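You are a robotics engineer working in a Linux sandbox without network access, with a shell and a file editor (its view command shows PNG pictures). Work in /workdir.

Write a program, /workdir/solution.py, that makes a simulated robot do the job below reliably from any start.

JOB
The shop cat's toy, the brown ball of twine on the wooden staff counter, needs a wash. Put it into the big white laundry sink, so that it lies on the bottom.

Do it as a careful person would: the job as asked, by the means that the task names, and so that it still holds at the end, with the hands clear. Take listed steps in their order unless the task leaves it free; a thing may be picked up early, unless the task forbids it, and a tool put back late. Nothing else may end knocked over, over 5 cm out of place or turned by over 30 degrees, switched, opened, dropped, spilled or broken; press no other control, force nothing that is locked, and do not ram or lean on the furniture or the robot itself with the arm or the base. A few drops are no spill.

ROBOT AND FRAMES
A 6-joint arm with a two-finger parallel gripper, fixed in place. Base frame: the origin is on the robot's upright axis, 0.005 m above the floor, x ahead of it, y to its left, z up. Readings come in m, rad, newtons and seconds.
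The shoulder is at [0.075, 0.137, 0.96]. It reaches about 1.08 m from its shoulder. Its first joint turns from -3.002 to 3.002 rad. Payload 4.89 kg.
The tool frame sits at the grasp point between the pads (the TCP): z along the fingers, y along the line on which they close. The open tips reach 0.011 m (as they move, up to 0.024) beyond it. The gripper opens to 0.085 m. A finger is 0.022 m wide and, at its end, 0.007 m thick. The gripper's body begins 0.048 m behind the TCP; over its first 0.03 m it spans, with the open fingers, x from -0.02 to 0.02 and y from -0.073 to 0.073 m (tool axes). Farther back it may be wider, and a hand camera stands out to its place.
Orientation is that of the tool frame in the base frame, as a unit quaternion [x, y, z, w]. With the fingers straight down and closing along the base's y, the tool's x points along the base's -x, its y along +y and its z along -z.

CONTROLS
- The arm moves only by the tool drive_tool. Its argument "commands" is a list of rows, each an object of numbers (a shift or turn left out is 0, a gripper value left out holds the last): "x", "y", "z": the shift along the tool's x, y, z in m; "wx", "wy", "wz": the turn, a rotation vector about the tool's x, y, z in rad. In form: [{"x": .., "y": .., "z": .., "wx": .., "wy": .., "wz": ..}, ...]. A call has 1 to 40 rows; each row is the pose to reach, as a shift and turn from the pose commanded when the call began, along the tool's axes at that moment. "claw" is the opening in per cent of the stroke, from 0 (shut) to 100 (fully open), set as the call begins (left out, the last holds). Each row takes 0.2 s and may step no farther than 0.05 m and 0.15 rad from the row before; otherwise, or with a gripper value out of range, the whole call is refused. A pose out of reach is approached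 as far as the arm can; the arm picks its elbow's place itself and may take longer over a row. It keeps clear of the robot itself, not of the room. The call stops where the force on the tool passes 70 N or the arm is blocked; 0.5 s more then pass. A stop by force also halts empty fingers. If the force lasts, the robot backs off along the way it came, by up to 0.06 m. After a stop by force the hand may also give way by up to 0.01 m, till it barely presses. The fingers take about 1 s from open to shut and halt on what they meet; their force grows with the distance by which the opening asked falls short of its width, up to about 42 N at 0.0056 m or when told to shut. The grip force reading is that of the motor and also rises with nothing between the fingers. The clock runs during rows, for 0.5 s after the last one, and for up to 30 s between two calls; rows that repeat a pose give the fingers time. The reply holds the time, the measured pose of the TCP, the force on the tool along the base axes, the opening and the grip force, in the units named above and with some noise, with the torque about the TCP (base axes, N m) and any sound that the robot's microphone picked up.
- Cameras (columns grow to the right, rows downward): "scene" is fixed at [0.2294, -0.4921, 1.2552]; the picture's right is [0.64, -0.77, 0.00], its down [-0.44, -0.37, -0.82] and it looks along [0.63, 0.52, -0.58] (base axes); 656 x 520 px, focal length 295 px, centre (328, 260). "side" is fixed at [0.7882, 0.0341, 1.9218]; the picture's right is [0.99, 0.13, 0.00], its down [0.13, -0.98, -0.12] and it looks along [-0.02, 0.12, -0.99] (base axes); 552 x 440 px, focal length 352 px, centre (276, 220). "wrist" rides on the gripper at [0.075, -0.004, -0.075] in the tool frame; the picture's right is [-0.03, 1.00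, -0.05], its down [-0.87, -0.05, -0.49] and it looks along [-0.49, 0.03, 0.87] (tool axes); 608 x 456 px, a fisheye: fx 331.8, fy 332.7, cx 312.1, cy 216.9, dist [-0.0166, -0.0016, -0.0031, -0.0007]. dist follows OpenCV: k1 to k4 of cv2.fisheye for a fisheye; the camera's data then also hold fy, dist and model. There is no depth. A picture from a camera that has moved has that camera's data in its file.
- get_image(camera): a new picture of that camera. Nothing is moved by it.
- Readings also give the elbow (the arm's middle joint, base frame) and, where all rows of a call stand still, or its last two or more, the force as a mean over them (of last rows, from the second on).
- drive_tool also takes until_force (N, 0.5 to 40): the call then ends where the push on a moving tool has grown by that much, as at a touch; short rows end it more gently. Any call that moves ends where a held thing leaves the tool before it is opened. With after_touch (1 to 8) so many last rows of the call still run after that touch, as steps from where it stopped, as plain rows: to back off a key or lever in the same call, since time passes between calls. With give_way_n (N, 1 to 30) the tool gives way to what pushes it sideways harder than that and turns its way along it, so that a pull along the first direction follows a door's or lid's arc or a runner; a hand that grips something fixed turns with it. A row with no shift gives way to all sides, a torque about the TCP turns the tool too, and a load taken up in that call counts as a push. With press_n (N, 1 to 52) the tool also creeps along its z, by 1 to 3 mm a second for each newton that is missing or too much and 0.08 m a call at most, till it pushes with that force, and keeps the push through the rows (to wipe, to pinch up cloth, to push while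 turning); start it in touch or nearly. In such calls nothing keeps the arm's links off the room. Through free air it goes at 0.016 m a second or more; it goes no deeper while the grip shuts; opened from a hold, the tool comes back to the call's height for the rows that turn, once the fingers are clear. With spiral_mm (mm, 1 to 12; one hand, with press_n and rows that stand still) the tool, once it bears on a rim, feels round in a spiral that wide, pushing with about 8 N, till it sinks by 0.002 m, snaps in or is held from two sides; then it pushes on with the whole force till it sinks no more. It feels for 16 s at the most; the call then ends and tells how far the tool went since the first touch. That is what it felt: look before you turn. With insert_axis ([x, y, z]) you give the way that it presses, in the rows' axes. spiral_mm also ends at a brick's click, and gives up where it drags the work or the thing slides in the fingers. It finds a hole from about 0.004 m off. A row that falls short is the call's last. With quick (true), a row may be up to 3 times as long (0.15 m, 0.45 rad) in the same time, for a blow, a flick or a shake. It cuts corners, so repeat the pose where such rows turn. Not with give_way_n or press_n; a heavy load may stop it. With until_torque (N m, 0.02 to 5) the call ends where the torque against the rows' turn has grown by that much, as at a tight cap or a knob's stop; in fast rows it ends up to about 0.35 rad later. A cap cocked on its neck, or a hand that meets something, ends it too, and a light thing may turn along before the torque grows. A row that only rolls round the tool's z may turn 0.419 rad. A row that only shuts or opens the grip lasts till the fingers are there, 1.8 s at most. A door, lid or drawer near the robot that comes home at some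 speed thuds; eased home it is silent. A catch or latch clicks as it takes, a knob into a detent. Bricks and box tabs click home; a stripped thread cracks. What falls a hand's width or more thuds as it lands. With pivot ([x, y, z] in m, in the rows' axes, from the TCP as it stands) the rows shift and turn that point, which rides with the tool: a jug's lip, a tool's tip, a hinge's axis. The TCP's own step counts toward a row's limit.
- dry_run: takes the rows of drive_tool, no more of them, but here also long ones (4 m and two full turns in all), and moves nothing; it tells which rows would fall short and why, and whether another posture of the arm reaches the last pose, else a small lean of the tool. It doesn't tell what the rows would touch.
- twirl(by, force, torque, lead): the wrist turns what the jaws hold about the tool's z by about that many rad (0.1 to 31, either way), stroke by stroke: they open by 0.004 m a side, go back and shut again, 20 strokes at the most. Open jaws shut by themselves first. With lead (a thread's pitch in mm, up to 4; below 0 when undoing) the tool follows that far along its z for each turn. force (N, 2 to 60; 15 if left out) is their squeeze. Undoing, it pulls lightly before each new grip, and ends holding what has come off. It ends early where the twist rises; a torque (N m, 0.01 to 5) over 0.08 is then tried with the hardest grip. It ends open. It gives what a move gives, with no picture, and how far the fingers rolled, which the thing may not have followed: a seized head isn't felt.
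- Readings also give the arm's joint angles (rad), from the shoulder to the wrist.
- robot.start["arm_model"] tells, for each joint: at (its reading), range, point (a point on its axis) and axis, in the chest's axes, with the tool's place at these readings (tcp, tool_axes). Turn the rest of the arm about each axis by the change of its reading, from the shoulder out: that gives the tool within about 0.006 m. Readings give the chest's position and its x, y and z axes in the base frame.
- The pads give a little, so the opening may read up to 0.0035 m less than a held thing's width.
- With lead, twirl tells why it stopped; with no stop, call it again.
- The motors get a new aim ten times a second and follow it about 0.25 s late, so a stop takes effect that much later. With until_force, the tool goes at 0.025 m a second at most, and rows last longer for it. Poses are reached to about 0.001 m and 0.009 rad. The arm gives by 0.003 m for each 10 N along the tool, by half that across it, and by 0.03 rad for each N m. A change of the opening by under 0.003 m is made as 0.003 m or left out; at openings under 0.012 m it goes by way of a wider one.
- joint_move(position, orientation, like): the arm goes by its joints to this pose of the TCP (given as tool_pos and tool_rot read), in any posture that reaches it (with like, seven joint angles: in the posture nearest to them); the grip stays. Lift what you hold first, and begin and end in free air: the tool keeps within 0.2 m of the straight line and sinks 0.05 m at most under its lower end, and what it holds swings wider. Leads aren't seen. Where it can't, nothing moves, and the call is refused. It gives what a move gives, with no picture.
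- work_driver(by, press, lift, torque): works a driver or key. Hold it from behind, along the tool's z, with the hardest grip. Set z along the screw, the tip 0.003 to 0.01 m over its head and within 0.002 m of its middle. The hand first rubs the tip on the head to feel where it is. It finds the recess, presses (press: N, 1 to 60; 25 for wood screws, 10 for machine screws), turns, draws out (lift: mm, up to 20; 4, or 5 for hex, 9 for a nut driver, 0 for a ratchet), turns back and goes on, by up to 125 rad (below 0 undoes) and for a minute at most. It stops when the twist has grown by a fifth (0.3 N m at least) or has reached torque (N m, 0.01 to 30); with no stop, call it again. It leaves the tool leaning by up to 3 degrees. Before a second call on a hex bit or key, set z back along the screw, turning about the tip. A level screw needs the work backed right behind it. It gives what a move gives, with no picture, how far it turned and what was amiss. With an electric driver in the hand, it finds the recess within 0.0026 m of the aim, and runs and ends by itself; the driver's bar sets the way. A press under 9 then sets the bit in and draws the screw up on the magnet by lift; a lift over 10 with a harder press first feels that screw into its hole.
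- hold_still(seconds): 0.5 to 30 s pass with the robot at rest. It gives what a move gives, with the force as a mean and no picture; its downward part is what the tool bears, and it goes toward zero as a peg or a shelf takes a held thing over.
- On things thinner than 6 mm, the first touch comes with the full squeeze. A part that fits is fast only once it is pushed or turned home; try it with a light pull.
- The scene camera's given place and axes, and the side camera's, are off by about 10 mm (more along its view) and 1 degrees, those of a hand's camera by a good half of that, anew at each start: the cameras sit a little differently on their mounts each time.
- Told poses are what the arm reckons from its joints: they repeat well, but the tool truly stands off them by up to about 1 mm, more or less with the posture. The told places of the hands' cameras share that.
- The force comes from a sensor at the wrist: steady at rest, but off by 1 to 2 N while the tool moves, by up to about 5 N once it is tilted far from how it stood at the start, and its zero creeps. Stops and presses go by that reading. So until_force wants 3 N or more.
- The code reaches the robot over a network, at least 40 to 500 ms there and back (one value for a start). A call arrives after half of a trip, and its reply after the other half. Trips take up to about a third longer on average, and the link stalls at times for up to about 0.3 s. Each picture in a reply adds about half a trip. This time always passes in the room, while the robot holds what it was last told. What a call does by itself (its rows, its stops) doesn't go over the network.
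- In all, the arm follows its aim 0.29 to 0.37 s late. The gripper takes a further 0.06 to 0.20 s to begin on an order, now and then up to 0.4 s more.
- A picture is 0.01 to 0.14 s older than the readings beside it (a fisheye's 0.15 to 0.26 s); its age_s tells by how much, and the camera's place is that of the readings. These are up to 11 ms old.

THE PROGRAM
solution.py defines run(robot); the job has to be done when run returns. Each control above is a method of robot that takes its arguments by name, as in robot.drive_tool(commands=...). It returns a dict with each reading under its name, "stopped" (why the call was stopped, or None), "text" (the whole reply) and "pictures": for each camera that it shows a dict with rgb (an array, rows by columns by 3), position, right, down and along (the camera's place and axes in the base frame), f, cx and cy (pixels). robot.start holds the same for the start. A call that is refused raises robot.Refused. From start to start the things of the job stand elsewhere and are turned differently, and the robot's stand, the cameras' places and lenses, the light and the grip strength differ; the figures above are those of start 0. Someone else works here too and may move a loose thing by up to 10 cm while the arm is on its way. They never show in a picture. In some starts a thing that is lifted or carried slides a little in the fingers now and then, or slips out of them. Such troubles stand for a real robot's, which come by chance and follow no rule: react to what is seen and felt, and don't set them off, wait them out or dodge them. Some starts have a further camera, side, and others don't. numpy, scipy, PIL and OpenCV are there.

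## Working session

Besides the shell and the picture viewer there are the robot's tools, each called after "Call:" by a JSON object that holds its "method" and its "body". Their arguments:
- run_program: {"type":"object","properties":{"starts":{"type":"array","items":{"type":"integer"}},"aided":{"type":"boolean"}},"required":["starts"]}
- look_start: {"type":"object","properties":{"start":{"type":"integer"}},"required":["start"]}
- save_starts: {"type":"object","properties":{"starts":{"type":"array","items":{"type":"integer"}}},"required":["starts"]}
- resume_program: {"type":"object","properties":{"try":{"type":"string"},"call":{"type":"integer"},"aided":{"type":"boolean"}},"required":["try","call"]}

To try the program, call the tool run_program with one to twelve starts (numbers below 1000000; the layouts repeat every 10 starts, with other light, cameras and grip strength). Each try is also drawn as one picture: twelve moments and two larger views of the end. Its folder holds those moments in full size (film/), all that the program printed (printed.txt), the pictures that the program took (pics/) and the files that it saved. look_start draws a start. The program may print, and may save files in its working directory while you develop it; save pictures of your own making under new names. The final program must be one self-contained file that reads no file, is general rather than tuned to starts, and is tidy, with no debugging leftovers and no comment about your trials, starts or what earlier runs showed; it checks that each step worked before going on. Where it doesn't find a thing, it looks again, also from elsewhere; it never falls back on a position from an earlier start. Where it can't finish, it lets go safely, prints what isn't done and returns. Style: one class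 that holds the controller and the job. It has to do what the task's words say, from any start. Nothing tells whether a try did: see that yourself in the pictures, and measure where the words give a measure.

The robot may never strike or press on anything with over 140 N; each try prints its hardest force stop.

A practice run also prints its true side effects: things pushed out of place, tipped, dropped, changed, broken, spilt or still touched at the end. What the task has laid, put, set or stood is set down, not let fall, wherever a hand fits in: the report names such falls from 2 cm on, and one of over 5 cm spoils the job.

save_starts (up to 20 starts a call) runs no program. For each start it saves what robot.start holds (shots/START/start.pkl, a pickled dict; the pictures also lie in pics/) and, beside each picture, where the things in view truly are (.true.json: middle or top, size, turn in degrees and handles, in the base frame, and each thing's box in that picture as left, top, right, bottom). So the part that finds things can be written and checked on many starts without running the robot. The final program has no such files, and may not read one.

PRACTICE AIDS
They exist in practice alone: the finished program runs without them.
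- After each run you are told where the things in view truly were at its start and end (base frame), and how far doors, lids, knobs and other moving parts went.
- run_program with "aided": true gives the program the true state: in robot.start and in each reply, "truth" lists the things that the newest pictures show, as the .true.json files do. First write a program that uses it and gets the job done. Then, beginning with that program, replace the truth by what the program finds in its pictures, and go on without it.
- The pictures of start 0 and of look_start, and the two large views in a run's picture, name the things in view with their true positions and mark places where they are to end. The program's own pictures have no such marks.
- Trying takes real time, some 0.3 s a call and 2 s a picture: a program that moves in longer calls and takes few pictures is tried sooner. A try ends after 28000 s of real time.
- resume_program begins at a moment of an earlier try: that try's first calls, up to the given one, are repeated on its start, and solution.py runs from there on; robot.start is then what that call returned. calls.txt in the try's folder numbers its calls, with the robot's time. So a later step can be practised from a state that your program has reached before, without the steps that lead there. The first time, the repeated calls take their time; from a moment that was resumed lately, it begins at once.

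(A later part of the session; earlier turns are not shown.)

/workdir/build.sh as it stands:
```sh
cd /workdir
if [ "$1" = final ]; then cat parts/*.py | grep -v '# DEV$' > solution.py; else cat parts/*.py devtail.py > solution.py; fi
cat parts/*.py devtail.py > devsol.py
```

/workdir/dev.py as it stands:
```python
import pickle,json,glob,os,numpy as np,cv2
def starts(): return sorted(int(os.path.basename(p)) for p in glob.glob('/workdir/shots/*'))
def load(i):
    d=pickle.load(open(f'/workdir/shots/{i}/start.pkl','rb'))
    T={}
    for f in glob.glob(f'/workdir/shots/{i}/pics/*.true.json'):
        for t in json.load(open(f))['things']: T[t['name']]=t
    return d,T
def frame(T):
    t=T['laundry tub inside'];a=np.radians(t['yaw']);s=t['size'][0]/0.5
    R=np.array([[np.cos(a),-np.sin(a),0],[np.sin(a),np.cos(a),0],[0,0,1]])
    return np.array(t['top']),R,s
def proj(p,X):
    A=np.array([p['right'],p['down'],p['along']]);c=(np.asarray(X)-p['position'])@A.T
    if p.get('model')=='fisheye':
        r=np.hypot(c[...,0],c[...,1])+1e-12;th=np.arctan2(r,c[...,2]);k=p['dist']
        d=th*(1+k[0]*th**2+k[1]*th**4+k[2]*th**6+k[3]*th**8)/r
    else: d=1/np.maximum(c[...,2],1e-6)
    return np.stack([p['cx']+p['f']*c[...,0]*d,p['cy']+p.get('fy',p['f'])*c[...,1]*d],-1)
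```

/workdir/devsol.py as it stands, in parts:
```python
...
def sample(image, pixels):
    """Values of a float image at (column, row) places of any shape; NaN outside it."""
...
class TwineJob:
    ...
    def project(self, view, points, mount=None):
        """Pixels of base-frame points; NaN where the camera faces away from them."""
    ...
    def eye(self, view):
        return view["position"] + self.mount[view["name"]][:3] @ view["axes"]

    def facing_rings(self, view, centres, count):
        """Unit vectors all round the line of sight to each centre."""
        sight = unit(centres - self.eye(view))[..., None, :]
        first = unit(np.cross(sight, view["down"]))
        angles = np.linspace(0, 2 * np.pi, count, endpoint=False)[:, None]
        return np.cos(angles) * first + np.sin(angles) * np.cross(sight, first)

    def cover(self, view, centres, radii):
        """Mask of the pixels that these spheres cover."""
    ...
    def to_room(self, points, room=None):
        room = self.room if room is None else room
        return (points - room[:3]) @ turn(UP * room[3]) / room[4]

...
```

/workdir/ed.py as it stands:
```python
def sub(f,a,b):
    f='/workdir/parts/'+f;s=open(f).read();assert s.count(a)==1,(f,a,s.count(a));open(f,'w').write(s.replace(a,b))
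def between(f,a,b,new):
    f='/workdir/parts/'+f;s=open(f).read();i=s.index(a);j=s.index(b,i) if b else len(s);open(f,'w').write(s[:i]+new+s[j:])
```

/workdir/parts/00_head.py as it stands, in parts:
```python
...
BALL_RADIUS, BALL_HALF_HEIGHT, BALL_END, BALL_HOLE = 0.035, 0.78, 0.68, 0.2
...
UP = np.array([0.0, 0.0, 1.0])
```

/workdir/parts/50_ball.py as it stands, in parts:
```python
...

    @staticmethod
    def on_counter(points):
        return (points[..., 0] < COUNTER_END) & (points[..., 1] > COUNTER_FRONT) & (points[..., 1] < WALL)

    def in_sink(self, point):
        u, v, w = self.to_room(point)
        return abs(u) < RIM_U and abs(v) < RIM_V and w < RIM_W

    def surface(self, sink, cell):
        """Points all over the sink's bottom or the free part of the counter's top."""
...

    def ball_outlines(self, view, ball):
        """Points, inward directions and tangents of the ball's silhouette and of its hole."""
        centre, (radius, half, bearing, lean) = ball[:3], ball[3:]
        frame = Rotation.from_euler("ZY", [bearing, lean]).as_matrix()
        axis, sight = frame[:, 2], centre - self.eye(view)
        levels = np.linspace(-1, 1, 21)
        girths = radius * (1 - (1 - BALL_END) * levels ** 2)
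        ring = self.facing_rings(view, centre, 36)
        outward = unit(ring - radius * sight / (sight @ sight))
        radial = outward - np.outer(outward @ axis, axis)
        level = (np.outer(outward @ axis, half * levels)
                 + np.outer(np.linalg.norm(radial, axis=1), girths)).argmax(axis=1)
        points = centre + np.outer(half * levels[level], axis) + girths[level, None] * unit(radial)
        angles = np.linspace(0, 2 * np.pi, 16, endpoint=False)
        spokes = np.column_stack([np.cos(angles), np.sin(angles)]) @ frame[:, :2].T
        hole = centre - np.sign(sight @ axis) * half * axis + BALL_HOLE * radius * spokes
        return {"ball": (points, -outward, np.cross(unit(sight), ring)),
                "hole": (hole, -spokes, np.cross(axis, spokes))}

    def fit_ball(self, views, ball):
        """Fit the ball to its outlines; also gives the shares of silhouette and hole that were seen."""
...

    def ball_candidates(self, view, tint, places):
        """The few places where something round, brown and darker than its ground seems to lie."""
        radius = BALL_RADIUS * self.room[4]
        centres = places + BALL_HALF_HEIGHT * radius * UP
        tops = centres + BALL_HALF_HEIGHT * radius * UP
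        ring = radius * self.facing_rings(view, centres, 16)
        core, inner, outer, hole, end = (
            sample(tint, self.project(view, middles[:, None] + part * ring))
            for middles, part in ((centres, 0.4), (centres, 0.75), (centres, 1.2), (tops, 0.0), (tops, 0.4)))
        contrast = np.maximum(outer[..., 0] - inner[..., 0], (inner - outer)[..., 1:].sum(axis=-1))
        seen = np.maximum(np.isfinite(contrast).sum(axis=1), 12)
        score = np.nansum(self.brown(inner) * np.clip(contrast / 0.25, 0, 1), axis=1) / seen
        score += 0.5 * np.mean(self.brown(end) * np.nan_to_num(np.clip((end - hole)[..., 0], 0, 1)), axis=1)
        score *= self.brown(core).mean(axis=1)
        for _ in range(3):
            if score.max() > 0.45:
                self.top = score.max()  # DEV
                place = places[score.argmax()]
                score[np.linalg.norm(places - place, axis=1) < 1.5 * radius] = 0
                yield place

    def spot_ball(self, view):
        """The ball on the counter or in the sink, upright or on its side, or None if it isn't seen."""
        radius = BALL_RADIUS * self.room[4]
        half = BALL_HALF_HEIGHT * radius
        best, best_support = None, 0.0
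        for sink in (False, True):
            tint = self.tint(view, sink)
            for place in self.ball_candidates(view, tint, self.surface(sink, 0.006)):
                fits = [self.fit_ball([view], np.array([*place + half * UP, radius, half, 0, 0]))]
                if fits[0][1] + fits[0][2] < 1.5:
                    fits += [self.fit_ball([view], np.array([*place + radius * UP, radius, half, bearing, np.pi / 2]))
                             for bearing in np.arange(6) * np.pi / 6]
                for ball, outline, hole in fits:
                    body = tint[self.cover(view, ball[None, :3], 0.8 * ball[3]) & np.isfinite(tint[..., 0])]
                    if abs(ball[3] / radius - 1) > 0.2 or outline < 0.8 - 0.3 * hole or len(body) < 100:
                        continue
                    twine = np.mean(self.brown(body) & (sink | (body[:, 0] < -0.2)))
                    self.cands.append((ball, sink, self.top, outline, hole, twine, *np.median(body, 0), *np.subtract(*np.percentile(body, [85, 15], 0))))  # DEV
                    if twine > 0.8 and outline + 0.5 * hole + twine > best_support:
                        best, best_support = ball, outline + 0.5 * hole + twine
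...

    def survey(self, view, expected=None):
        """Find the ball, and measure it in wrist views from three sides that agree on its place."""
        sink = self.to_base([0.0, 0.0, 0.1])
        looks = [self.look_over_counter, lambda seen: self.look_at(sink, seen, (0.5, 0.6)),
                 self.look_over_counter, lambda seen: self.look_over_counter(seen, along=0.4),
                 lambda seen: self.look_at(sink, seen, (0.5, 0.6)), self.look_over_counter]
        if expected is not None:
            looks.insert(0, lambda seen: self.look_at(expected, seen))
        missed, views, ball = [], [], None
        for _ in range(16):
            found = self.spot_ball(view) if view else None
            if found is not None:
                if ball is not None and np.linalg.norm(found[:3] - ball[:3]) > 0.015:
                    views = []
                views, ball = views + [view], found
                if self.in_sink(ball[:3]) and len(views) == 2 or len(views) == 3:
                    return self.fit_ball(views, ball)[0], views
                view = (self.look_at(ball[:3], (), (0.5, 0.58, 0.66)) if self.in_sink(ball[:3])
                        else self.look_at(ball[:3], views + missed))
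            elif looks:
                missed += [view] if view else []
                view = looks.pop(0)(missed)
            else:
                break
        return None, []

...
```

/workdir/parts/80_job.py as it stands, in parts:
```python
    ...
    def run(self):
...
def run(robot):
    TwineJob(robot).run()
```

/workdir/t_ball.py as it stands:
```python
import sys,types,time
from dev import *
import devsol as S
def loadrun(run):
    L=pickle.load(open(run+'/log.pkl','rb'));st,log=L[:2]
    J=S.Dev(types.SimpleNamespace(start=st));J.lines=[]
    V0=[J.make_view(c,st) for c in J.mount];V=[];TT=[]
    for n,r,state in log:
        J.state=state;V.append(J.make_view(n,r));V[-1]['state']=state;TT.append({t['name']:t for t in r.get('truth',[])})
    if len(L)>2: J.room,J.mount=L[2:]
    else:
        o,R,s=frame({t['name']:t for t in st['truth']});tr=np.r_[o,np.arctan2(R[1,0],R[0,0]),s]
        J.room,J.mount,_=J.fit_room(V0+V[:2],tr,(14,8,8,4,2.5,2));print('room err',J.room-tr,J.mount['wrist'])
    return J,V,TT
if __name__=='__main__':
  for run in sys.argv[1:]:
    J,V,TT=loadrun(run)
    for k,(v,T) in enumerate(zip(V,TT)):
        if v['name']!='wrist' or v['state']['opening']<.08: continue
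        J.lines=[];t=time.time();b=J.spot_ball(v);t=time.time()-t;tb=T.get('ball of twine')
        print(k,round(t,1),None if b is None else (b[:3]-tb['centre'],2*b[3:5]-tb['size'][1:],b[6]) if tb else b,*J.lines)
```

View /workdir/v/m.png

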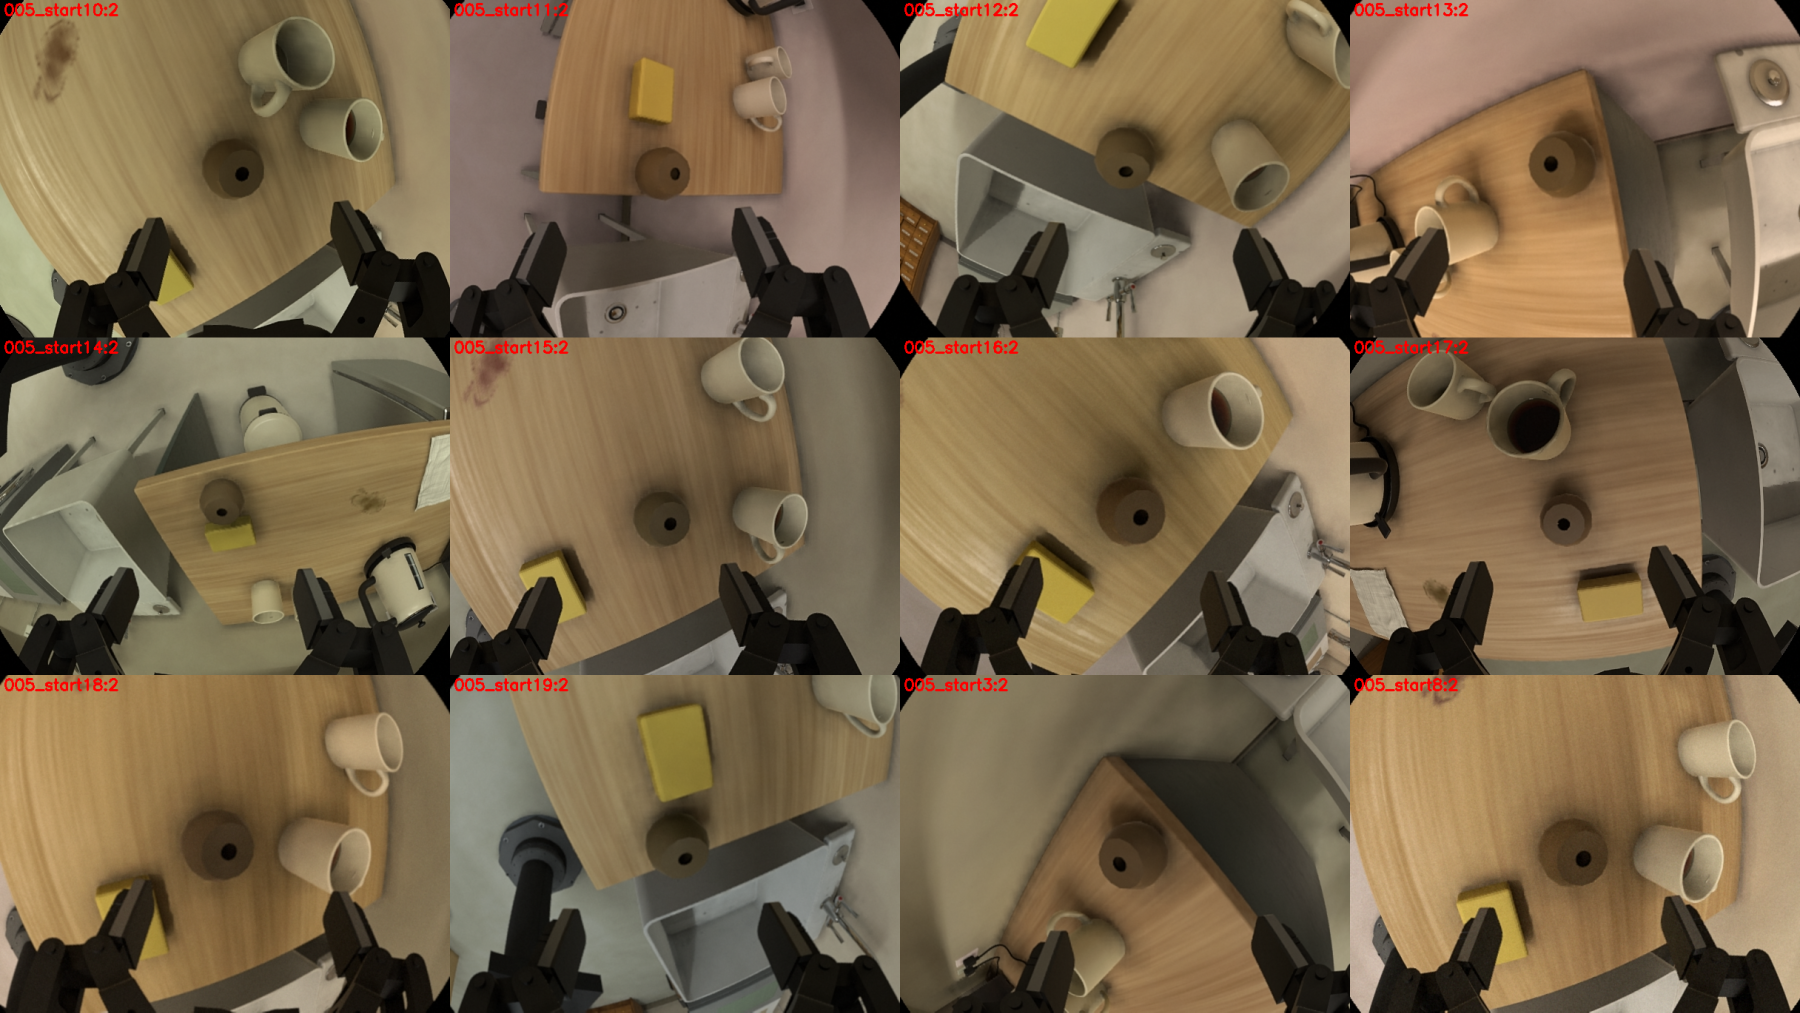

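```bash
cd /workdir && python - <<'E'
from ed import *
between('50_ball.py','    def ball_candidates','    def survey','''    def ball_candidates(self, view, tint, places):
        """The few places where something round, even and darker or browner than its ground lies."""
        radius = BALL_RADIUS * self.room[4]
        centres = places + BALL_HALF_HEIGHT * radius * UP
        tops = centres + BALL_HALF_HEIGHT * radius * UP
        ring = radius * self.facing_rings(view, centres, 16)
        inner, outer, hole, end = (sample(tint, self.project(view, middles[:, None] + part * ring))
                                   for middles, part in ((centres, 0.75), (centres, 1.2), (tops, 0.0), (tops, 0.4)))
        contrast = np.maximum(outer[..., 0] - inner[..., 0], (inner - outer)[..., 1:].sum(axis=-1))
        seen = np.maximum(np.isfinite(contrast).sum(axis=1), 12)
        score = np.nansum(self.brown(inner) * np.clip(contrast / 0.25, 0, 1), axis=1) / seen
        score += 0.5 * np.mean(self.brown(end) * np.nan_to_num(np.clip((end - hole)[..., 0], 0, 1)), axis=1)
        for _ in range(3):
            if score.max() > 0.5:
                self.top = score.max()  # DEV
                place = places[score.argmax()]
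                score[np.linalg.norm(places - place, axis=1) < 1.5 * radius] = 0
                yield place

    def spot_ball(self, view):
        """The ball on the counter or in the sink, upright or on its side, or None if it isn't seen."""
        radius = BALL_RADIUS * self.room[4]
        half = BALL_HALF_HEIGHT * radius
        best, best_support = None, 0.0
        for sink in (False, True):
            tint = self.tint(view, sink)
            for place in self.ball_candidates(view, tint, self.surface(sink, 0.006)):
                fits = [self.fit_ball([view], np.array([*place + half * UP, radius, half, 0, 0]))]
                if fits[0][1] + fits[0][2] < 1.5:
                    fits += [self.fit_ball([view], np.array([*place + radius * UP, radius, half, bearing, np.pi / 2]))
                             for bearing in np.arange(6) * np.pi / 6]
                for ball, outline, hole in fits:
                    body = tint[self.cover(view, ball[None, :3], 0.8 * ball[3]) & np.isfinite(tint[..., 0])]
                    if abs(ball[3] / radius - 1) > 0.2 or outline < 0.8 - 0.3 * hole or len(body) < 100:
                        continue
                    twine = np.mean(self.brown(body))
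                    self.cands.append((ball, sink, self.top, outline, hole, twine, *np.median(body, 0), *np.subtract(*np.percentile(body, [85, 15], 0))))  # DEV
                    if twine > 0.8 and outline + 0.5 * hole + twine > best_support:
                        best, best_support = ball, outline + 0.5 * hole + twine
        return best

''')
between('50_ball.py','    @staticmethod\n    def brown','    def ball_outlines','''    @staticmethod
    def brown(tint):
        """Whether a tint could be the twine's."""
        light, red, yellow = np.moveaxis(tint, -1, 0)
        return (light > -1.6) & (red + yellow > -0.3)

''')
E
sh build.sh; cat > t_cand.py <<'E'
from t_ball import *
from multiprocessing import Pool
def one(run):
    J,V,TT=loadrun(run);rows=[]
    for k,(v,T) in enumerate(zip(V,TT)):
        if v['name']!='wrist' or v['state']['opening']<.08: continue
        J.cands=[];t=time.time();b=J.spot_ball(v);t=time.time()-t;tb=T.get('ball of twine')
        c=np.array(tb['centre']) if tb else np.full(3,9.)
        vis=tb and np.isfinite(S.sample(v['colour'],J.project(v,J.ball_outlines(v,np.r_[c,.035,.027,0,0])['ball'][0]))).mean()
        rows.append((run[5:],k,t,vis or 0,np.linalg.norm(c-v['position']),None if b is None else np.linalg.norm(b[:3]-c),[(np.linalg.norm(x[0][:3]-c),x[0][6],*x[1:],*J.to_room(x[0][:3])[:2]) for x in J.cands]))
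    return rows
if __name__=='__main__':
    cv2.setNumThreads(1)
    runs=sys.argv[1:] or [os.path.dirname(p) for p in sorted(glob.glob('runs/00[3-9]*/log.pkl'))]
    R=sum(Pool(2).map(one,runs,1),[]);pickle.dump(R,open('cands.pkl','wb'))
    print('views',len(R),'time',np.mean([r[2] for r in R]),max(r[2] for r in R))
    for r in R:
        if r[5] is None and r[3]>.8 or r[5] is not None and r[5]>.008: print(r[0],r[1],'vis %.2f dist %.2f'%r[3:5],r[5])
E
OMP_NUM_THREADS=1 OPENBLAS_NUM_THREADS=1 python t_cand.py 2>&1 | tail -50
cat > t_cand2.py <<'E'
import pickle,numpy as np
np.set_printoptions(precision=2,suppress=True,linewidth=200)
R=pickle.load(open('cands.pkl','rb'))
A=np.array([c for r in R for c in r[6]],float);N=[(r[0],r[1]) for r in R for c in r[6]]
print('err lean sink top outline hole twine L R Y dL dR dY u v')
for s in (0,1):
  for name,m in (('true',(A[:,0]<.01)&(A[:,1]==0)),('false',A[:,0]>.04)):
    m=m&(A[:,2]==s);print(s,name,m.sum())
    if m.any(): print(np.percentile(A[m],[0,3,50,97,100],axis=0))
m=np.flatnonzero((A[:,0]>.04));m=m[np.argsort(-(A[m,4]+.5*A[m,5]))];seen=set()
for i in m:
    if N[i] not in seen and len(seen)<25: seen.add(N[i]);print(N[i],A[i])
E
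python t_cand2.py
```

```text
room err [-0.001   0.0001 -0.004   0.0023  0.0033] [-0.0035 -0.0004 -0.0007  0.0051  0.0037  0.0057]
room err [-0.0002 -0.0013 -0.0022  0.0045  0.0019] [ 0.0021  0.0053 -0.0005  0.0046 -0.0085 -0.0036]
views 207 time 1.0190220213166759 2.2278289794921875
003_start0 0 vis 0.36 dist 0.69 0.7300864883291837
003_start3 0 vis 0.56 dist 0.66 0.6628689200292283
004_start1 0 vis 0.39 dist 0.71 0.42991584816284417
004_start1 2 vis 0.61 dist 0.36 0.31807925312176705
004_start4 0 vis 0.00 dist 0.52 0.6953394457876731
004_start4 4 vis 0.67 dist 0.53 0.2944493208080467
004_start4 5 vis 1.00 dist 0.86 0.021783862638011568
004_start4 7 vis 0.00 dist 0.43 0.37978896662117023
004_start4 14 vis 1.00 dist 0.80 0.6873997913359241
004_start7 2 vis 0.42 dist 0.30 0.13513211091805968
004_start7 4 vis 1.00 dist 0.81 0.7265349507059258
005_start10 0 vis 0.00 dist 0.69 0.731950651938452
005_start12 0 vis 0.00 dist 0.62 0.5798609072943366
005_start13 0 vis 0.86 dist 0.82 0.671634226910155
005_start14 0 vis 0.78 dist 0.52 0.6925669086995597
005_start17 0 vis 0.58 dist 0.62 0.7144339112948264
005_start18 0 vis 0.00 dist 0.77 0.8194702173864867
005_start3 0 vis 0.58 dist 0.66 0.6638089978982854
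005_start8 0 vis 1.00 dist 0.85 0.008868921200683407
err lean sink top outline hole twine L R Y dL dR dY u v
0 true 153
[[ 0.    0.    0.    0.6   0.58  0.25  0.89 -0.95 -0.05 -0.15  0.05  0.01  0.03 -0.69 -0.22]
 [ 0.    0.    0.    1.1   0.77  0.94  0.91 -0.81 -0.04 -0.13  0.1   0.02  0.04 -0.69 -0.22]
 [ 0.    0.    0.    1.42  1.    1.    0.97 -0.57  0.01  0.    0.27  0.03  0.06 -0.64  0.02]
 [ 0.    0.    0.    1.5   1.    1.    1.   -0.31  0.05  0.14  0.69  0.09  0.26 -0.48  0.24]
 [ 0.01  0.    0.    1.5   1.    1.    1.   -0.17  0.09  0.17  0.78  0.1   0.38 -0.48  0.24]]
0 false 295
[[ 0.04  0.    0.    0.57  0.58  0.    0.35 -1.68 -0.11 -0.24  0.01  0.    0.02 -0.97 -0.19]
 [ 0.08  0.    0.    0.65  0.66  0.    0.54 -1.54 -0.09 -0.2   0.02  0.01  0.02 -0.91 -0.14]
 [ 0.16  1.57  0.    0.83  0.81  0.31  1.   -0.09 -0.03  0.03  0.4   0.05  0.07 -0.61  0.04]
 [ 0.7   1.57  0.    1.05  0.98  0.62  1.    0.28  0.06  0.48  1.62  0.34  0.25 -0.54  0.26]
 [ 0.81  1.57  0.    1.2   1.    0.81  1.    0.29  0.13  0.51  1.93  0.44  0.29 -0.5   0.29]]
1 true 35
[[ 0.    0.    1.    0.92  0.58  1.    0.86 -1.3  -0.05 -0.11  0.16  0.01  0.02 -0.15 -0.13]
 [ 0.    0.    1.    1.15  0.78  1.    0.92 -1.25 -0.05 -0.1   0.2   0.01  0.02 -0.15 -0.13]
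 [ 0.    0.    1.    1.48  1.    1.    0.99 -0.61 -0.01  0.04  0.31  0.02  0.04 -0.1  -0.06]
 [ 0.01  0.    1.    1.5   1.    1.    1.   -0.27  0.03  0.11  0.58  0.03  0.07  0.05  0.03]
 [ 0.01  0.    1.    1.5   1.    1.    1.   -0.05  0.03  0.12  0.67  0.04  0.1   0.05  0.03]]
1 false 341
[[ 0.1   0.    1.    0.63  0.58  0.    0.4  -0.63 -0.14 -0.18  0.12  0.01  0.02 -0.21 -0.18]
 [ 0.11  0.    1.    0.69  0.64  0.    0.6  -0.59 -0.13 -0.16  0.43  0.02  0.06 -0.14 -0.12]
 [ 0.19  1.57  1.    1.07  0.97  0.69  0.8  -0.43 -0.11 -0.13  0.74  0.05  0.09 -0.    0.03]
 [ 0.75  1.57  1.    1.23  1.    0.88  0.99 -0.2  -0.09 -0.1   0.93  0.1   0.14  0.02  0.03]
 [ 1.03  1.57  1.    1.24  1.    0.94  1.   -0.11 -0.01  0.06  1.05  0.12  0.15  0.22  0.21]]
('005_start13', 0) [ 0.67  1.57  1.    1.09  1.    0.94  0.89 -0.48 -0.11 -0.1   0.68  0.04  0.09  0.01  0.03]
('003_start0', 0) [ 0.73  1.57  1.    1.18  1.    0.88  0.88 -0.46 -0.1  -0.13  0.72  0.04  0.07 -0.    0.03]
('005_start8', 6) [ 0.19  1.57  1.    1.14  1.    0.88  0.86 -0.51 -0.09 -0.14  0.81  0.08  0.1  -0.01  0.03]
('005_start19', 0) [ 0.62  1.57  1.    1.07  1.    0.88  0.82 -0.34 -0.11 -0.14  0.59  0.04  0.07  0.    0.02]
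('005_start19', 7) [ 0.15  1.57  1.    0.98  1.    0.88  0.75 -0.3  -0.11 -0.14  0.71  0.05  0.07  0.    0.02]
('005_start14', 0) [ 0.69  1.57  1.    1.18  1.    0.88  0.9  -0.46 -0.11 -0.13  0.74  0.05  0.08 -0.01  0.02]
('005_start18', 0) [ 0.82  1.57  1.    1.17  1.    0.88  0.81 -0.35 -0.11 -0.13  0.72  0.03  0.07  0.    0.03]
('005_start14', 7) [ 0.14  1.57  1.    1.18  1.    0.88  0.82 -0.42 -0.11 -0.13  0.81  0.06  0.12 -0.    0.03]
('005_start11', 6) [ 0.11  1.57  1.    1.09  1.    0.88  0.68 -0.4  -0.12 -0.14  0.91  0.05  0.1   0.01  0.03]
('005_start16', 0) [ 0.74  1.57  1.    1.07  1.    0.88  0.83 -0.36 -0.11 -0.13  0.68  0.04  0.08  0.    0.03]
('005_start13', 7) [ 0.19  1.57  1.    1.16  1.    0.88  0.76 -0.3  -0.11 -0.11  0.93  0.05  0.1  -0.    0.03]
('005_start12', 0) [ 0.58  1.57  1.    1.14  1.    0.88  0.84 -0.4  -0.11 -0.14  0.67  0.03  0.06  0.    0.03]
('005_start15', 0) [ 0.68  1.57  1.    1.07  1.    0.88  0.84 -0.41 -0.11 -0.13  0.7   0.03  0.06 -0.    0.03]
('005_start10', 0) [ 0.73  1.57  1.    1.11  1.    0.88  0.8  -0.42 -0.11 -0.14  0.79  0.04  0.06 -0.    0.03]
('005_start3', 6) [ 0.19  1.57  1.    1.04  1.    0.88  0.8  -0.51 -0.1  -0.12  0.81  0.07  0.14 -0.    0.03]
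('005_start3', 0) [ 0.66  1.57  1.    1.18  1.    0.88  0.85 -0.44 -0.1  -0.12  0.73  0.06  0.1  -0.01  0.03]
('005_start14', 6) [ 0.15  1.57  1.    1.07  1.    0.88  0.78 -0.4  -0.11 -0.13  0.91  0.04  0.09  0.01  0.03]
('005_start12', 7) [ 0.15  1.57  1.    1.09  1.    0.88  0.82 -0.38 -0.11 -0.14  0.67  0.04  0.06 -0.    0.03]
('005_start19', 6) [ 0.16  1.57  1.    1.05  0.97  0.88  0.69 -0.42 -0.12 -0.14  0.91  0.05  0.09  0.01  0.02]
('004_start4', 13) [ 0.1   1.57  1.    1.13  0.97  0.88  0.82 -0.42 -0.11 -0.12  0.77  0.07  0.14 -0.01  0.03]
('005_start16', 6) [ 0.18  1.57  1.    1.23  0.97  0.88  0.8  -0.52 -0.1  -0.12  0.81  0.09  0.15 -0.01  0.03]
('004_start7', 4) [ 0.73  1.57  1.    1.22  0.97  0.88  0.84 -0.54 -0.12 -0.13  0.92  0.04  0.08  0.01  0.03]
('005_start12', 6) [ 0.15  1.57  1.    1.03  1.    0.81  0.79 -0.48 -0.11 -0.14  0.85  0.04  0.08 -0.    0.03]
('004_start7', 0) [ 0.72  1.57  1.    1.12  1.    0.81  0.88 -0.39 -0.11 -0.13  0.73  0.03  0.06 -0.    0.03]
('005_start17', 32) [ 0.16  1.57  1.    1.07  1.    0.81  0.78 -0.48 -0.11 -0.14  0.94  0.05  0.07 -0.    0.03]
```

```bash
cd /workdir && cat >> t_cand2.py <<'E'
for lean in (0,1):
  for s in (0,1):
    print('lean',lean,'sink',s)
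    m=np.flatnonzero((A[:,0]>.04)&(A[:,2]==s)&((A[:,1]>0)==lean));m=m[np.argsort(-(A[m,4]+.5*A[m,5]))];seen=set()
    for i in m:
        if N[i] not in seen and len(seen)<(4 if s else 14): seen.add(N[i]);print(N[i],A[i])
print('weak true')
for i in np.flatnonzero((A[:,0]<.01)&(A[:,1]==0)&((A[:,4]<.8)|(A[:,5]<.9)|(A[:,10]>.6)|(A[:,7]>-.3))): print(N[i],A[i])
E
python t_cand2.py | tail -n +51
```

```text
lean 0 sink 0
('004_start7', 9) [ 0.13  0.    0.    1.05  0.89  0.44  0.43 -1.64  0.13 -0.2   1.53  0.44  0.29 -0.67  0.12]
('005_start11', 0) [ 0.52  0.    0.    0.79  0.81  0.56  1.   -0.39  0.   -0.01  1.02  0.04  0.03 -0.87  0.16]
('004_start1', 0) [ 0.43  0.    0.    0.57  0.78  0.5   1.   -0.04  0.   -0.01  0.14  0.06  0.06 -0.87 -0.14]
('005_start13', 2) [ 0.42  0.    0.    1.06  0.78  0.5   0.87 -0.94 -0.01 -0.04  1.34  0.07  0.12 -0.88  0.17]
('005_start14', 2) [ 0.43  0.    0.    0.84  0.69  0.62  0.59 -0.95 -0.1  -0.19  0.87  0.09  0.17 -0.97  0.05]
('005_start12', 0) [ 0.15  0.    0.    0.99  1.    0.    1.    0.13 -0.05  0.36  0.47  0.08  0.09 -0.57 -0.12]
('003_start3', 1) [ 0.55  0.    0.    0.98  0.58  0.81  0.83 -0.48 -0.02 -0.06  1.03  0.11  0.18 -0.97  0.04]
('004_start7', 0) [ 0.14  0.    0.    1.    0.97  0.    1.    0.27 -0.09  0.48  0.41  0.08  0.13 -0.58 -0.13]
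('005_start11', 3) [ 0.54  0.    0.    0.73  0.58  0.75  0.87 -0.25 -0.   -0.03  1.03  0.11  0.18 -0.96  0.02]
('005_start19', 7) [ 0.81  0.    0.    0.73  0.64  0.62  0.92 -0.34 -0.06 -0.09  1.61  0.08  0.12 -0.87  0.15]
('004_start1', 1) [ 0.32  0.    0.    0.89  0.72  0.44  1.   -0.39  0.01  0.03  0.5   0.11  0.13 -0.6   0.16]
('005_start10', 3) [ 0.24  0.    0.    0.89  0.64  0.56  1.   -0.13  0.01 -0.    0.37  0.01  0.03 -0.93  0.04]
('003_start0', 3) [ 0.24  0.    0.    0.94  0.64  0.56  0.97 -0.17  0.01 -0.01  0.52  0.02  0.06 -0.93  0.04]
('005_start15', 1) [ 0.22  0.    0.    0.8   0.67  0.5   1.   -0.31 -0.05 -0.04  0.58  0.1   0.14 -0.76  0.23]
lean 0 sink 1
('004_start7', 7) [ 0.72  0.    1.    0.86  1.    0.81  0.7  -0.34 -0.12 -0.14  0.84  0.04  0.08 -0.    0.02]
('005_start15', 1) [ 0.69  0.    1.    1.2   0.94  0.88  0.97 -0.59 -0.1  -0.11  0.65  0.08  0.12 -0.    0.03]
('005_start17', 0) [ 0.71  0.    1.    1.16  1.    0.75  0.83 -0.42 -0.1  -0.15  0.7   0.04  0.06 -0.    0.03]
('005_start11', 0) [ 0.67  0.    1.    0.97  1.    0.75  0.7  -0.36 -0.12 -0.14  0.73  0.05  0.07 -0.    0.02]
lean 1 sink 0
('005_start14', 0) [ 0.09  1.57  0.    0.83  0.97  0.44  1.    0.28 -0.07  0.36  0.3   0.04  0.05 -0.57 -0.13]
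('004_start4', 6) [ 0.1   1.57  0.    0.76  0.94  0.44  1.    0.22 -0.01  0.4   0.22  0.02  0.03 -0.58 -0.12]
('004_start4', 4) [ 0.29  1.57  0.    0.89  0.97  0.38  0.84 -0.49 -0.06 -0.02  1.38  0.33  0.18 -0.68  0.09]
('005_start12', 0) [ 0.14  1.57  0.    0.99  1.    0.31  1.    0.13 -0.05  0.36  0.48  0.08  0.09 -0.56 -0.12]
('004_start4', 17) [ 0.64  1.57  0.    0.65  0.89  0.5   1.   -0.32  0.01  0.01  0.27  0.07  0.07 -0.62  0.18]
('005_start11', 0) [ 0.54  1.57  0.    0.79  0.92  0.44  1.   -0.46  0.   -0.02  0.68  0.04  0.04 -0.88  0.18]
('004_start7', 0) [ 0.15  1.57  0.    1.    1.    0.25  1.    0.27 -0.09  0.48  0.43  0.09  0.13 -0.56 -0.13]
('005_start19', 0) [ 0.51  1.57  0.    0.6   0.86  0.5   0.84 -1.23 -0.03 -0.04  0.93  0.05  0.07 -0.91  0.16]
('004_start4', 16) [ 0.67  1.57  0.    0.96  0.69  0.81  0.95 -0.46 -0.07 -0.07  1.05  0.17  0.15 -0.69  0.11]
('004_start6', 0) [ 0.15  1.57  0.    0.86  0.94  0.31  1.    0.21 -0.04  0.28  0.47  0.08  0.08 -0.56 -0.14]
('005_start8', 0) [ 0.16  1.57  0.    0.88  0.97  0.25  1.    0.16 -0.05  0.31  0.48  0.08  0.07 -0.56 -0.13]
('004_start7', 9) [ 0.13  1.57  0.    1.05  0.92  0.31  0.61 -1.16  0.01 -0.11  1.85  0.42  0.25 -0.68  0.12]
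('005_start17', 7) [ 0.17  1.57  0.    0.74  0.81  0.5   1.    0.23 -0.04  0.26  0.04  0.01  0.02 -0.62 -0.12]
('005_start3', 1) [ 0.39  1.57  0.    0.78  0.81  0.5   1.    0.19 -0.03  0.47  0.02  0.01  0.03 -0.58 -0.12]
lean 1 sink 1
('005_start13', 0) [ 0.67  1.57  1.    1.09  1.    0.94  0.89 -0.48 -0.11 -0.1   0.68  0.04  0.09  0.01  0.03]
('003_start0', 0) [ 0.73  1.57  1.    1.18  1.    0.88  0.88 -0.46 -0.1  -0.13  0.72  0.04  0.07 -0.    0.03]
('005_start8', 6) [ 0.19  1.57  1.    1.14  1.    0.88  0.86 -0.51 -0.09 -0.14  0.81  0.08  0.1  -0.01  0.03]
('005_start14', 7) [ 0.14  1.57  1.    1.18  1.    0.88  0.82 -0.42 -0.11 -0.13  0.81  0.06  0.12 -0.    0.03]
weak true
('003_start0', 13) [ 0.    0.    1.    1.24  0.92  1.    0.94 -0.27 -0.05 -0.11  0.58  0.04  0.1  -0.1  -0.06]
('003_start0', 14) [ 0.    0.    1.    0.92  0.58  1.    1.   -0.05 -0.05 -0.1   0.27  0.01  0.02 -0.1  -0.06]
('003_start3', 7) [ 0.    0.    0.    1.31  1.    0.5   0.98 -0.9  -0.    0.03  0.15  0.04  0.05 -0.54  0.22]
('004_start1', 1) [ 0.    0.    0.    1.07  0.58  1.    0.94 -0.39 -0.    0.04  0.46  0.02  0.07 -0.48 -0.11]
('004_start4', 3) [ 0.    0.    0.    1.48  1.    1.    0.95 -0.25 -0.03 -0.13  0.76  0.1   0.37 -0.6  -0.22]
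('004_start4', 5) [ 0.    0.    0.    1.08  1.    0.38  1.   -0.76  0.05  0.14  0.52  0.06  0.2  -0.6  -0.22]
('004_start4', 11) [ 0.    0.    0.    1.43  1.    1.    0.94 -0.29 -0.03 -0.1   0.67  0.07  0.25 -0.6  -0.22]
('004_start4', 12) [ 0.    0.    0.    1.39  1.    1.    0.93 -0.53 -0.03 -0.11  0.76  0.09  0.38 -0.6  -0.22]
('004_start4', 16) [ 0.    0.    1.    1.5   0.78  1.    0.99 -0.63 -0.03  0.04  0.37  0.01  0.06 -0.1  -0.03]
('004_start6', 0) [ 0.01  0.    0.    1.11  0.69  1.    1.   -0.61  0.03 -0.03  0.42  0.04  0.1  -0.59  0.  ]
('004_start6', 0) [ 0.    0.    0.    0.6   0.69  0.81  1.   -0.61  0.03 -0.02  0.44  0.04  0.1  -0.59 -0.  ]
('005_start11', 1) [ 0.    0.    0.    0.93  0.58  1.    0.93 -0.33 -0.01 -0.04  0.5   0.03  0.06 -0.48 -0.11]
('005_start11', 5) [ 0.    0.    0.    1.02  1.    0.25  1.   -0.75  0.01  0.01  0.4   0.05  0.1  -0.48 -0.11]
('005_start12', 3) [ 0.    0.    0.    1.37  0.83  1.    0.96 -0.77 -0.02 -0.14  0.72  0.09  0.21 -0.48  0.01]
('005_start12', 7) [ 0.    0.    1.    1.43  1.    1.    0.98 -0.7  -0.01  0.05  0.67  0.01  0.03 -0.1  -0.09]
('005_start14', 0) [ 0.    0.    0.    1.14  0.67  1.    1.   -0.48  0.01 -0.03  0.42  0.04  0.06 -0.6  -0.22]
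('005_start14', 3) [ 0.    0.    0.    1.21  1.    1.    0.95 -0.17 -0.05 -0.15  0.76  0.1   0.2  -0.6  -0.22]
('005_start14', 4) [ 0.    0.    0.    1.2   0.86  1.    0.98 -0.29 -0.02 -0.06  0.18  0.02  0.05 -0.6  -0.22]
('005_start19', 3) [ 0.    0.    0.    1.35  0.92  1.    0.96 -0.83 -0.04 -0.13  0.78  0.1   0.29 -0.49 -0.15]
('005_start19', 4) [ 0.    0.    0.    1.45  0.94  1.    0.94 -0.31 -0.05 -0.09  0.65  0.06  0.17 -0.49 -0.15]
('005_start8', 0) [ 0.01  0.    0.    1.24  1.    0.88  1.   -0.67  0.05  0.03  0.44  0.06  0.11 -0.67 -0.02]
```

```bash
cd /workdir && python - <<'E'
from dev import *
print(sorted(round(load(i)[1]['ball of twine']['tilt']) for i in starts()))
from ed import *
sub('50_ball.py',"twine = np.mean(self.brown(body))\n","twine = np.nanmedian(np.hypot(*np.gradient(tint[..., 0]))[self.cover(view, ball[None, :3], 0.8 * ball[3])]) * ball[3] * view['f'] / np.linalg.norm(ball[:3] - self.eye(view))\n")
E
sh build.sh;OMP_NUM_THREADS=1 OPENBLAS_NUM_THREADS=1 python t_cand.py >/dev/null 2>&1; cat > t_cand3.py <<'E'
import pickle,numpy as np
np.set_printoptions(precision=2,suppress=True,linewidth=200)
R=pickle.load(open('cands.pkl','rb'))
A=np.array([(*c,r[4]) for r in R for c in r[6]],float);N=[(r[0],r[1]) for r in R for c in r[6]]
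print('err lean sink top outline hole rough L R Y dL dR dY u v dist')
for s in (0,1):
  for name,m in (('true',(A[:,0]<.01)&(A[:,1]==0)&(A[:,-1]<.75)),('false',A[:,0]>.04)):
    m=m&(A[:,2]==s);print(s,name,m.sum(),np.percentile(A[m,6],[0,3,10,50,90,97,100]))
m=np.flatnonzero((A[:,0]>.04)&(A[:,6]<1.2)&(A[:,7]<-.1)&(A[:,7]>-1.5)&(A[:,9]-A[:,8]<.2));m=m[np.argsort(-(A[m,4]+.5*A[m,5]))];seen=set()
for i in m:
    if N[i] not in seen and len(seen)<30: seen.add(N[i]);print(N[i],A[i])
E
python t_cand3.py
```

```text
[0, 0, 0, 0, 0, 0, 0, 0, 0, 0, 0, 0, 0, 0, 0, 0, 0, 0, 0, 0, 0, 0, 0, 0, 0, 0, 0, 0, 0, 0, 0, 0, 0, 0, 0, 0, 0, 0, 0, 0]
err lean sink top outline hole rough L R Y dL dR dY u v dist
0 true 148 [0.17 0.19 0.2  0.3  0.52 0.61 1.11]
0 false 295 [0.05 0.06 0.07 0.36 1.13 1.59 2.26]
1 true 34 [0.15 0.29 0.33 0.43 0.62 0.8  0.97]
1 false 341 [0.11 0.3  1.45 1.95 2.42 2.49 2.56]
('004_start4', 4) [ 0.29  1.57  0.    0.89  0.97  0.38  0.61 -0.49 -0.06 -0.02  1.38  0.33  0.18 -0.68  0.09  0.53]
('004_start4', 17) [ 0.64  1.57  0.    0.65  0.89  0.5   0.39 -0.32  0.01  0.01  0.27  0.07  0.07 -0.62  0.18  0.66]
('005_start11', 0) [ 0.54  1.57  0.    0.79  0.92  0.44  0.8  -0.46  0.   -0.02  0.68  0.04  0.04 -0.88  0.18  0.58]
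('004_start4', 16) [ 0.67  1.57  0.    0.96  0.69  0.81  0.65 -0.46 -0.07 -0.07  1.05  0.17  0.15 -0.69  0.11  0.73]
('004_start7', 9) [ 0.13  1.57  0.    1.05  0.92  0.31  1.17 -1.16  0.01 -0.11  1.85  0.42  0.25 -0.68  0.12  0.37]
('005_start8', 0) [ 0.64  1.57  1.    0.79  0.83  0.44  0.25 -0.59 -0.1  -0.12  0.16  0.02  0.02 -0.21 -0.12  0.85]
('004_start4', 8) [ 0.56  1.57  1.    0.63  0.61  0.88  0.64 -0.41 -0.12 -0.14  0.85  0.02  0.07 -0.14 -0.18  0.43]
('005_start12', 2) [ 0.49  1.57  1.    0.66  0.69  0.69  0.14 -0.12 -0.02  0.06  1.05  0.01  0.06 -0.17  0.21  0.28]
('005_start12', 7) [ 0.7   1.57  0.    0.69  0.78  0.5   0.53 -0.27  0.02 -0.    0.4   0.02  0.04 -0.69  0.14  0.66]
('005_start14', 0) [ 0.05  1.57  0.    0.74  0.89  0.25  1.01 -0.66  0.02  0.01  0.59  0.04  0.07 -0.56 -0.19  0.52]
('005_start17', 0) [ 0.16  1.57  0.    0.78  0.69  0.62  0.65 -0.28 -0.    0.02  0.38  0.09  0.07 -0.62  0.17  0.62]
('004_start4', 7) [ 0.38  1.57  0.    1.2   0.94  0.12  1.06 -0.89 -0.08 -0.03  0.81  0.03  0.13 -0.75  0.16  0.43]
('004_start4', 14) [ 0.69  1.57  0.    0.7   0.75  0.5   0.46 -0.33 -0.06 -0.1   0.36  0.05  0.1  -0.71  0.13  0.8 ]
('005_start17', 12) [ 0.14  1.57  0.    0.77  0.75  0.5   0.65 -0.4   0.01  0.01  0.26  0.09  0.04 -0.71  0.17  0.28]
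('005_start10', 1) [ 0.13  1.57  0.    0.73  0.75  0.5   0.31 -0.4  -0.02 -0.01  0.21  0.07  0.07 -0.74  0.14  0.48]
('004_start4', 10) [ 0.34  1.57  0.    0.68  0.75  0.5   0.47 -0.18 -0.07 -0.11  0.28  0.02  0.03 -0.72  0.13  0.28]
('003_start3', 1) [ 0.55  0.    0.    0.98  0.58  0.81  0.86 -0.48 -0.02 -0.06  1.03  0.11  0.18 -0.97  0.04  0.56]
('005_start17', 20) [ 0.14  1.57  0.    0.77  0.72  0.5   0.69 -0.41  0.    0.01  0.27  0.09  0.05 -0.71  0.18  0.28]
('004_start6', 0) [ 0.57  1.57  1.    0.74  0.72  0.5   0.31 -0.58 -0.12 -0.12  0.22  0.02  0.04 -0.21 -0.12  0.77]
('005_start12', 3) [ 0.17  1.57  0.    0.89  0.83  0.25  0.51 -0.61 -0.02 -0.03  0.95  0.27  0.09 -0.63  0.11  0.28]
('005_start11', 3) [ 0.54  0.    0.    0.73  0.58  0.75  0.64 -0.25 -0.   -0.03  1.03  0.11  0.18 -0.96  0.02  0.36]
('005_start13', 1) [ 0.3   1.57  0.    0.77  0.69  0.5   0.41 -0.29 -0.02  0.02  0.35  0.04  0.07 -0.75  0.13  0.48]
('005_start10', 9) [ 0.12  1.57  0.    0.89  0.72  0.44  0.36 -0.51  0.01  0.01  0.26  0.05  0.04 -0.72  0.14  0.23]
('004_start1', 1) [ 0.32  0.    0.    0.89  0.72  0.44  0.89 -0.39  0.01  0.03  0.5   0.11  0.13 -0.6   0.16  0.37]
('005_start10', 16) [ 0.12  1.57  0.    0.89  0.72  0.44  0.35 -0.51  0.01  0.02  0.25  0.04  0.04 -0.72  0.14  0.23]
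('005_start10', 5) [ 0.12  1.57  0.    0.84  0.81  0.25  0.95 -0.41 -0.05 -0.01  1.23  0.05  0.1  -0.76  0.11  0.24]
('004_start7', 1) [ 0.29  1.57  0.    0.79  0.81  0.25  0.39 -0.32  0.02 -0.    0.21  0.11  0.11 -0.74  0.28  0.46]
('005_start12', 0) [ 0.17  0.    0.    0.69  0.83  0.19  0.44 -0.44  0.04  0.01  0.23  0.04  0.09 -0.54  0.17  0.62]
('003_start0', 3) [ 0.24  0.    0.    0.94  0.64  0.56  0.42 -0.17  0.01 -0.01  0.52  0.02  0.06 -0.93  0.04  0.36]
('005_start10', 3) [ 0.24  0.    0.    0.89  0.64  0.56  0.38 -0.13  0.01 -0.    0.37  0.01  0.03 -0.93  0.04  0.36]
```

```bash
cd /workdir && python - <<'E'
from ed import *
between('50_ball.py','    def spot_ball','    def survey','''    def looks_like_twine(self, view, tint, ball):
        """Whether what fills this outline is smooth, darker than its ground and of one brown."""
        body = self.cover(view, ball[None, :3], 0.8 * ball[3])
        slope = np.hypot(*np.gradient(tint[..., 0]))
        body &= np.isfinite(slope + tint[..., 0])
        if body.sum() < 100 or abs(ball[3] / (BALL_RADIUS * self.room[4]) - 1) > 0.2:
            return False
        light, red, yellow = np.median(tint[body], axis=0)
        roughness = np.median(slope[body]) * np.sqrt(body.sum())
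        spread = np.ptp(np.percentile(tint[body][:, 1], [15, 85]))
        self.stats = (roughness, light, red, yellow, *np.subtract(*np.percentile(tint[body], [85, 15], 0)))  # DEV
        return roughness < 1.6 and spread < 0.14 and -1.6 < light < 0 and red + yellow > -0.22 and yellow - red < 0.22

    def spot_ball(self, view, sink=False):
        """The ball on the counter or in the sink, upright or on its side, or None if it isn't seen."""
        radius = BALL_RADIUS * self.room[4]
        half = BALL_HALF_HEIGHT * radius
        tint = self.tint(view, sink)
        places = list(self.ball_candidates(view, tint, self.surface(sink, 0.006)))
        for place in places:
            ball, outline, hole = self.fit_ball([view], np.array([*place + half * UP, radius, half, 0, 0]))
            if outline > 0.55 and hole > 0.85 and self.looks_like_twine(view, tint, ball):
                return ball
        fits = [self.fit_ball([view], np.array([*place + radius * UP, radius, half, bearing, np.pi / 2]))
                for place in places for bearing in np.arange(6) * np.pi / 6]
        for ball, outline, hole in sorted(fits, key=lambda fit: -fit[1] - 0.3 * fit[2]):
            if outline > 0.8 and self.looks_like_twine(view, tint, ball):
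                self.cands.append((ball, sink, 0, outline, hole, *self.stats))  # DEV
                return ball
        return None

''')
sub('50_ball.py',"                self.top = score.max()  # DEV\n","")
E
sed -i 's/b=J.spot_ball(v);/tb=T.get("ball of twine");b=J.spot_ball(v,bool(tb and J.in_sink(np.array(tb["centre"]))) != NEG);/; s/^def one/NEG=bool(os.environ.get("NEG"))\ndef one/' t_cand.py
sed -i "s/if r\[5\] is None and r\[3\]>.8 or/if r[5] is None and r[3]>.8 and not NEG or r[6] or/; s/%r\[3:5\],r\[5\])/%r[3:5],r[5] and round(r[5],3),*[np.round(np.array(c[1:],float),2) for c in r[6]])/" t_cand.py
sh build.sh;export OMP_NUM_THREADS=1 OPENBLAS_NUM_THREADS=1; python t_cand.py | tail -n +3; NEG=1 python t_cand.py | tail -n +3
```

```text
views 207 time 0.1947403391778181 1.3451449871063232
003_start3 7 vis 1.00 dist 0.16 0.005 [ 1.57  0.    0.    1.    0.    0.67 -0.9  -0.    0.03  0.14  0.04  0.05 -0.54  0.22]
004_start1 2 vis 0.61 dist 0.36 0.32 [ 1.57  0.    0.    0.81  0.    1.3  -0.41  0.02  0.03  0.54  0.11  0.15 -0.6   0.16]
004_start4 5 vis 1.00 dist 0.86 0.022 [ 1.57  0.    0.    1.    0.5   0.87 -0.78  0.05  0.14  0.54  0.06  0.2  -0.58 -0.21]
004_start4 7 vis 0.00 dist 0.43 0.38 [ 1.57  0.    0.    0.94  0.12  1.52 -0.89 -0.08 -0.03  0.81  0.03  0.13 -0.75  0.16]
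004_start4 14 vis 1.00 dist 0.80 None
004_start7 4 vis 1.00 dist 0.81 0.008 [ 1.57  0.    0.    0.89  0.5   1.04 -0.64  0.02  0.15  0.51  0.07  0.16 -0.63  0.  ]
005_start11 5 vis 1.00 dist 0.15 0.02 [ 1.57  0.    0.    0.81  0.5   0.9  -0.78  0.01  0.01  0.41  0.05  0.09 -0.46 -0.12]
005_start12 0 vis 0.00 dist 0.62 0.146 [ 1.57  0.    0.    0.92  0.    0.69 -0.43  0.03 -0.    0.27  0.04  0.1  -0.52  0.15]
005_start8 0 vis 1.00 dist 0.85 0.009
views 207 time 0.2594021771841003 1.1605405807495117
004_start4 17 vis 1.00 dist 0.66 0.639 [ 1.57  0.    0.    0.89  0.5   0.61 -0.32  0.01  0.01  0.27  0.07  0.07 -0.62  0.18]
005_start12 7 vis 1.00 dist 0.66 0.696 [ 1.57  0.    0.    0.86  0.25  0.73 -0.28  0.02  0.    0.41  0.02  0.03 -0.69  0.13]
```

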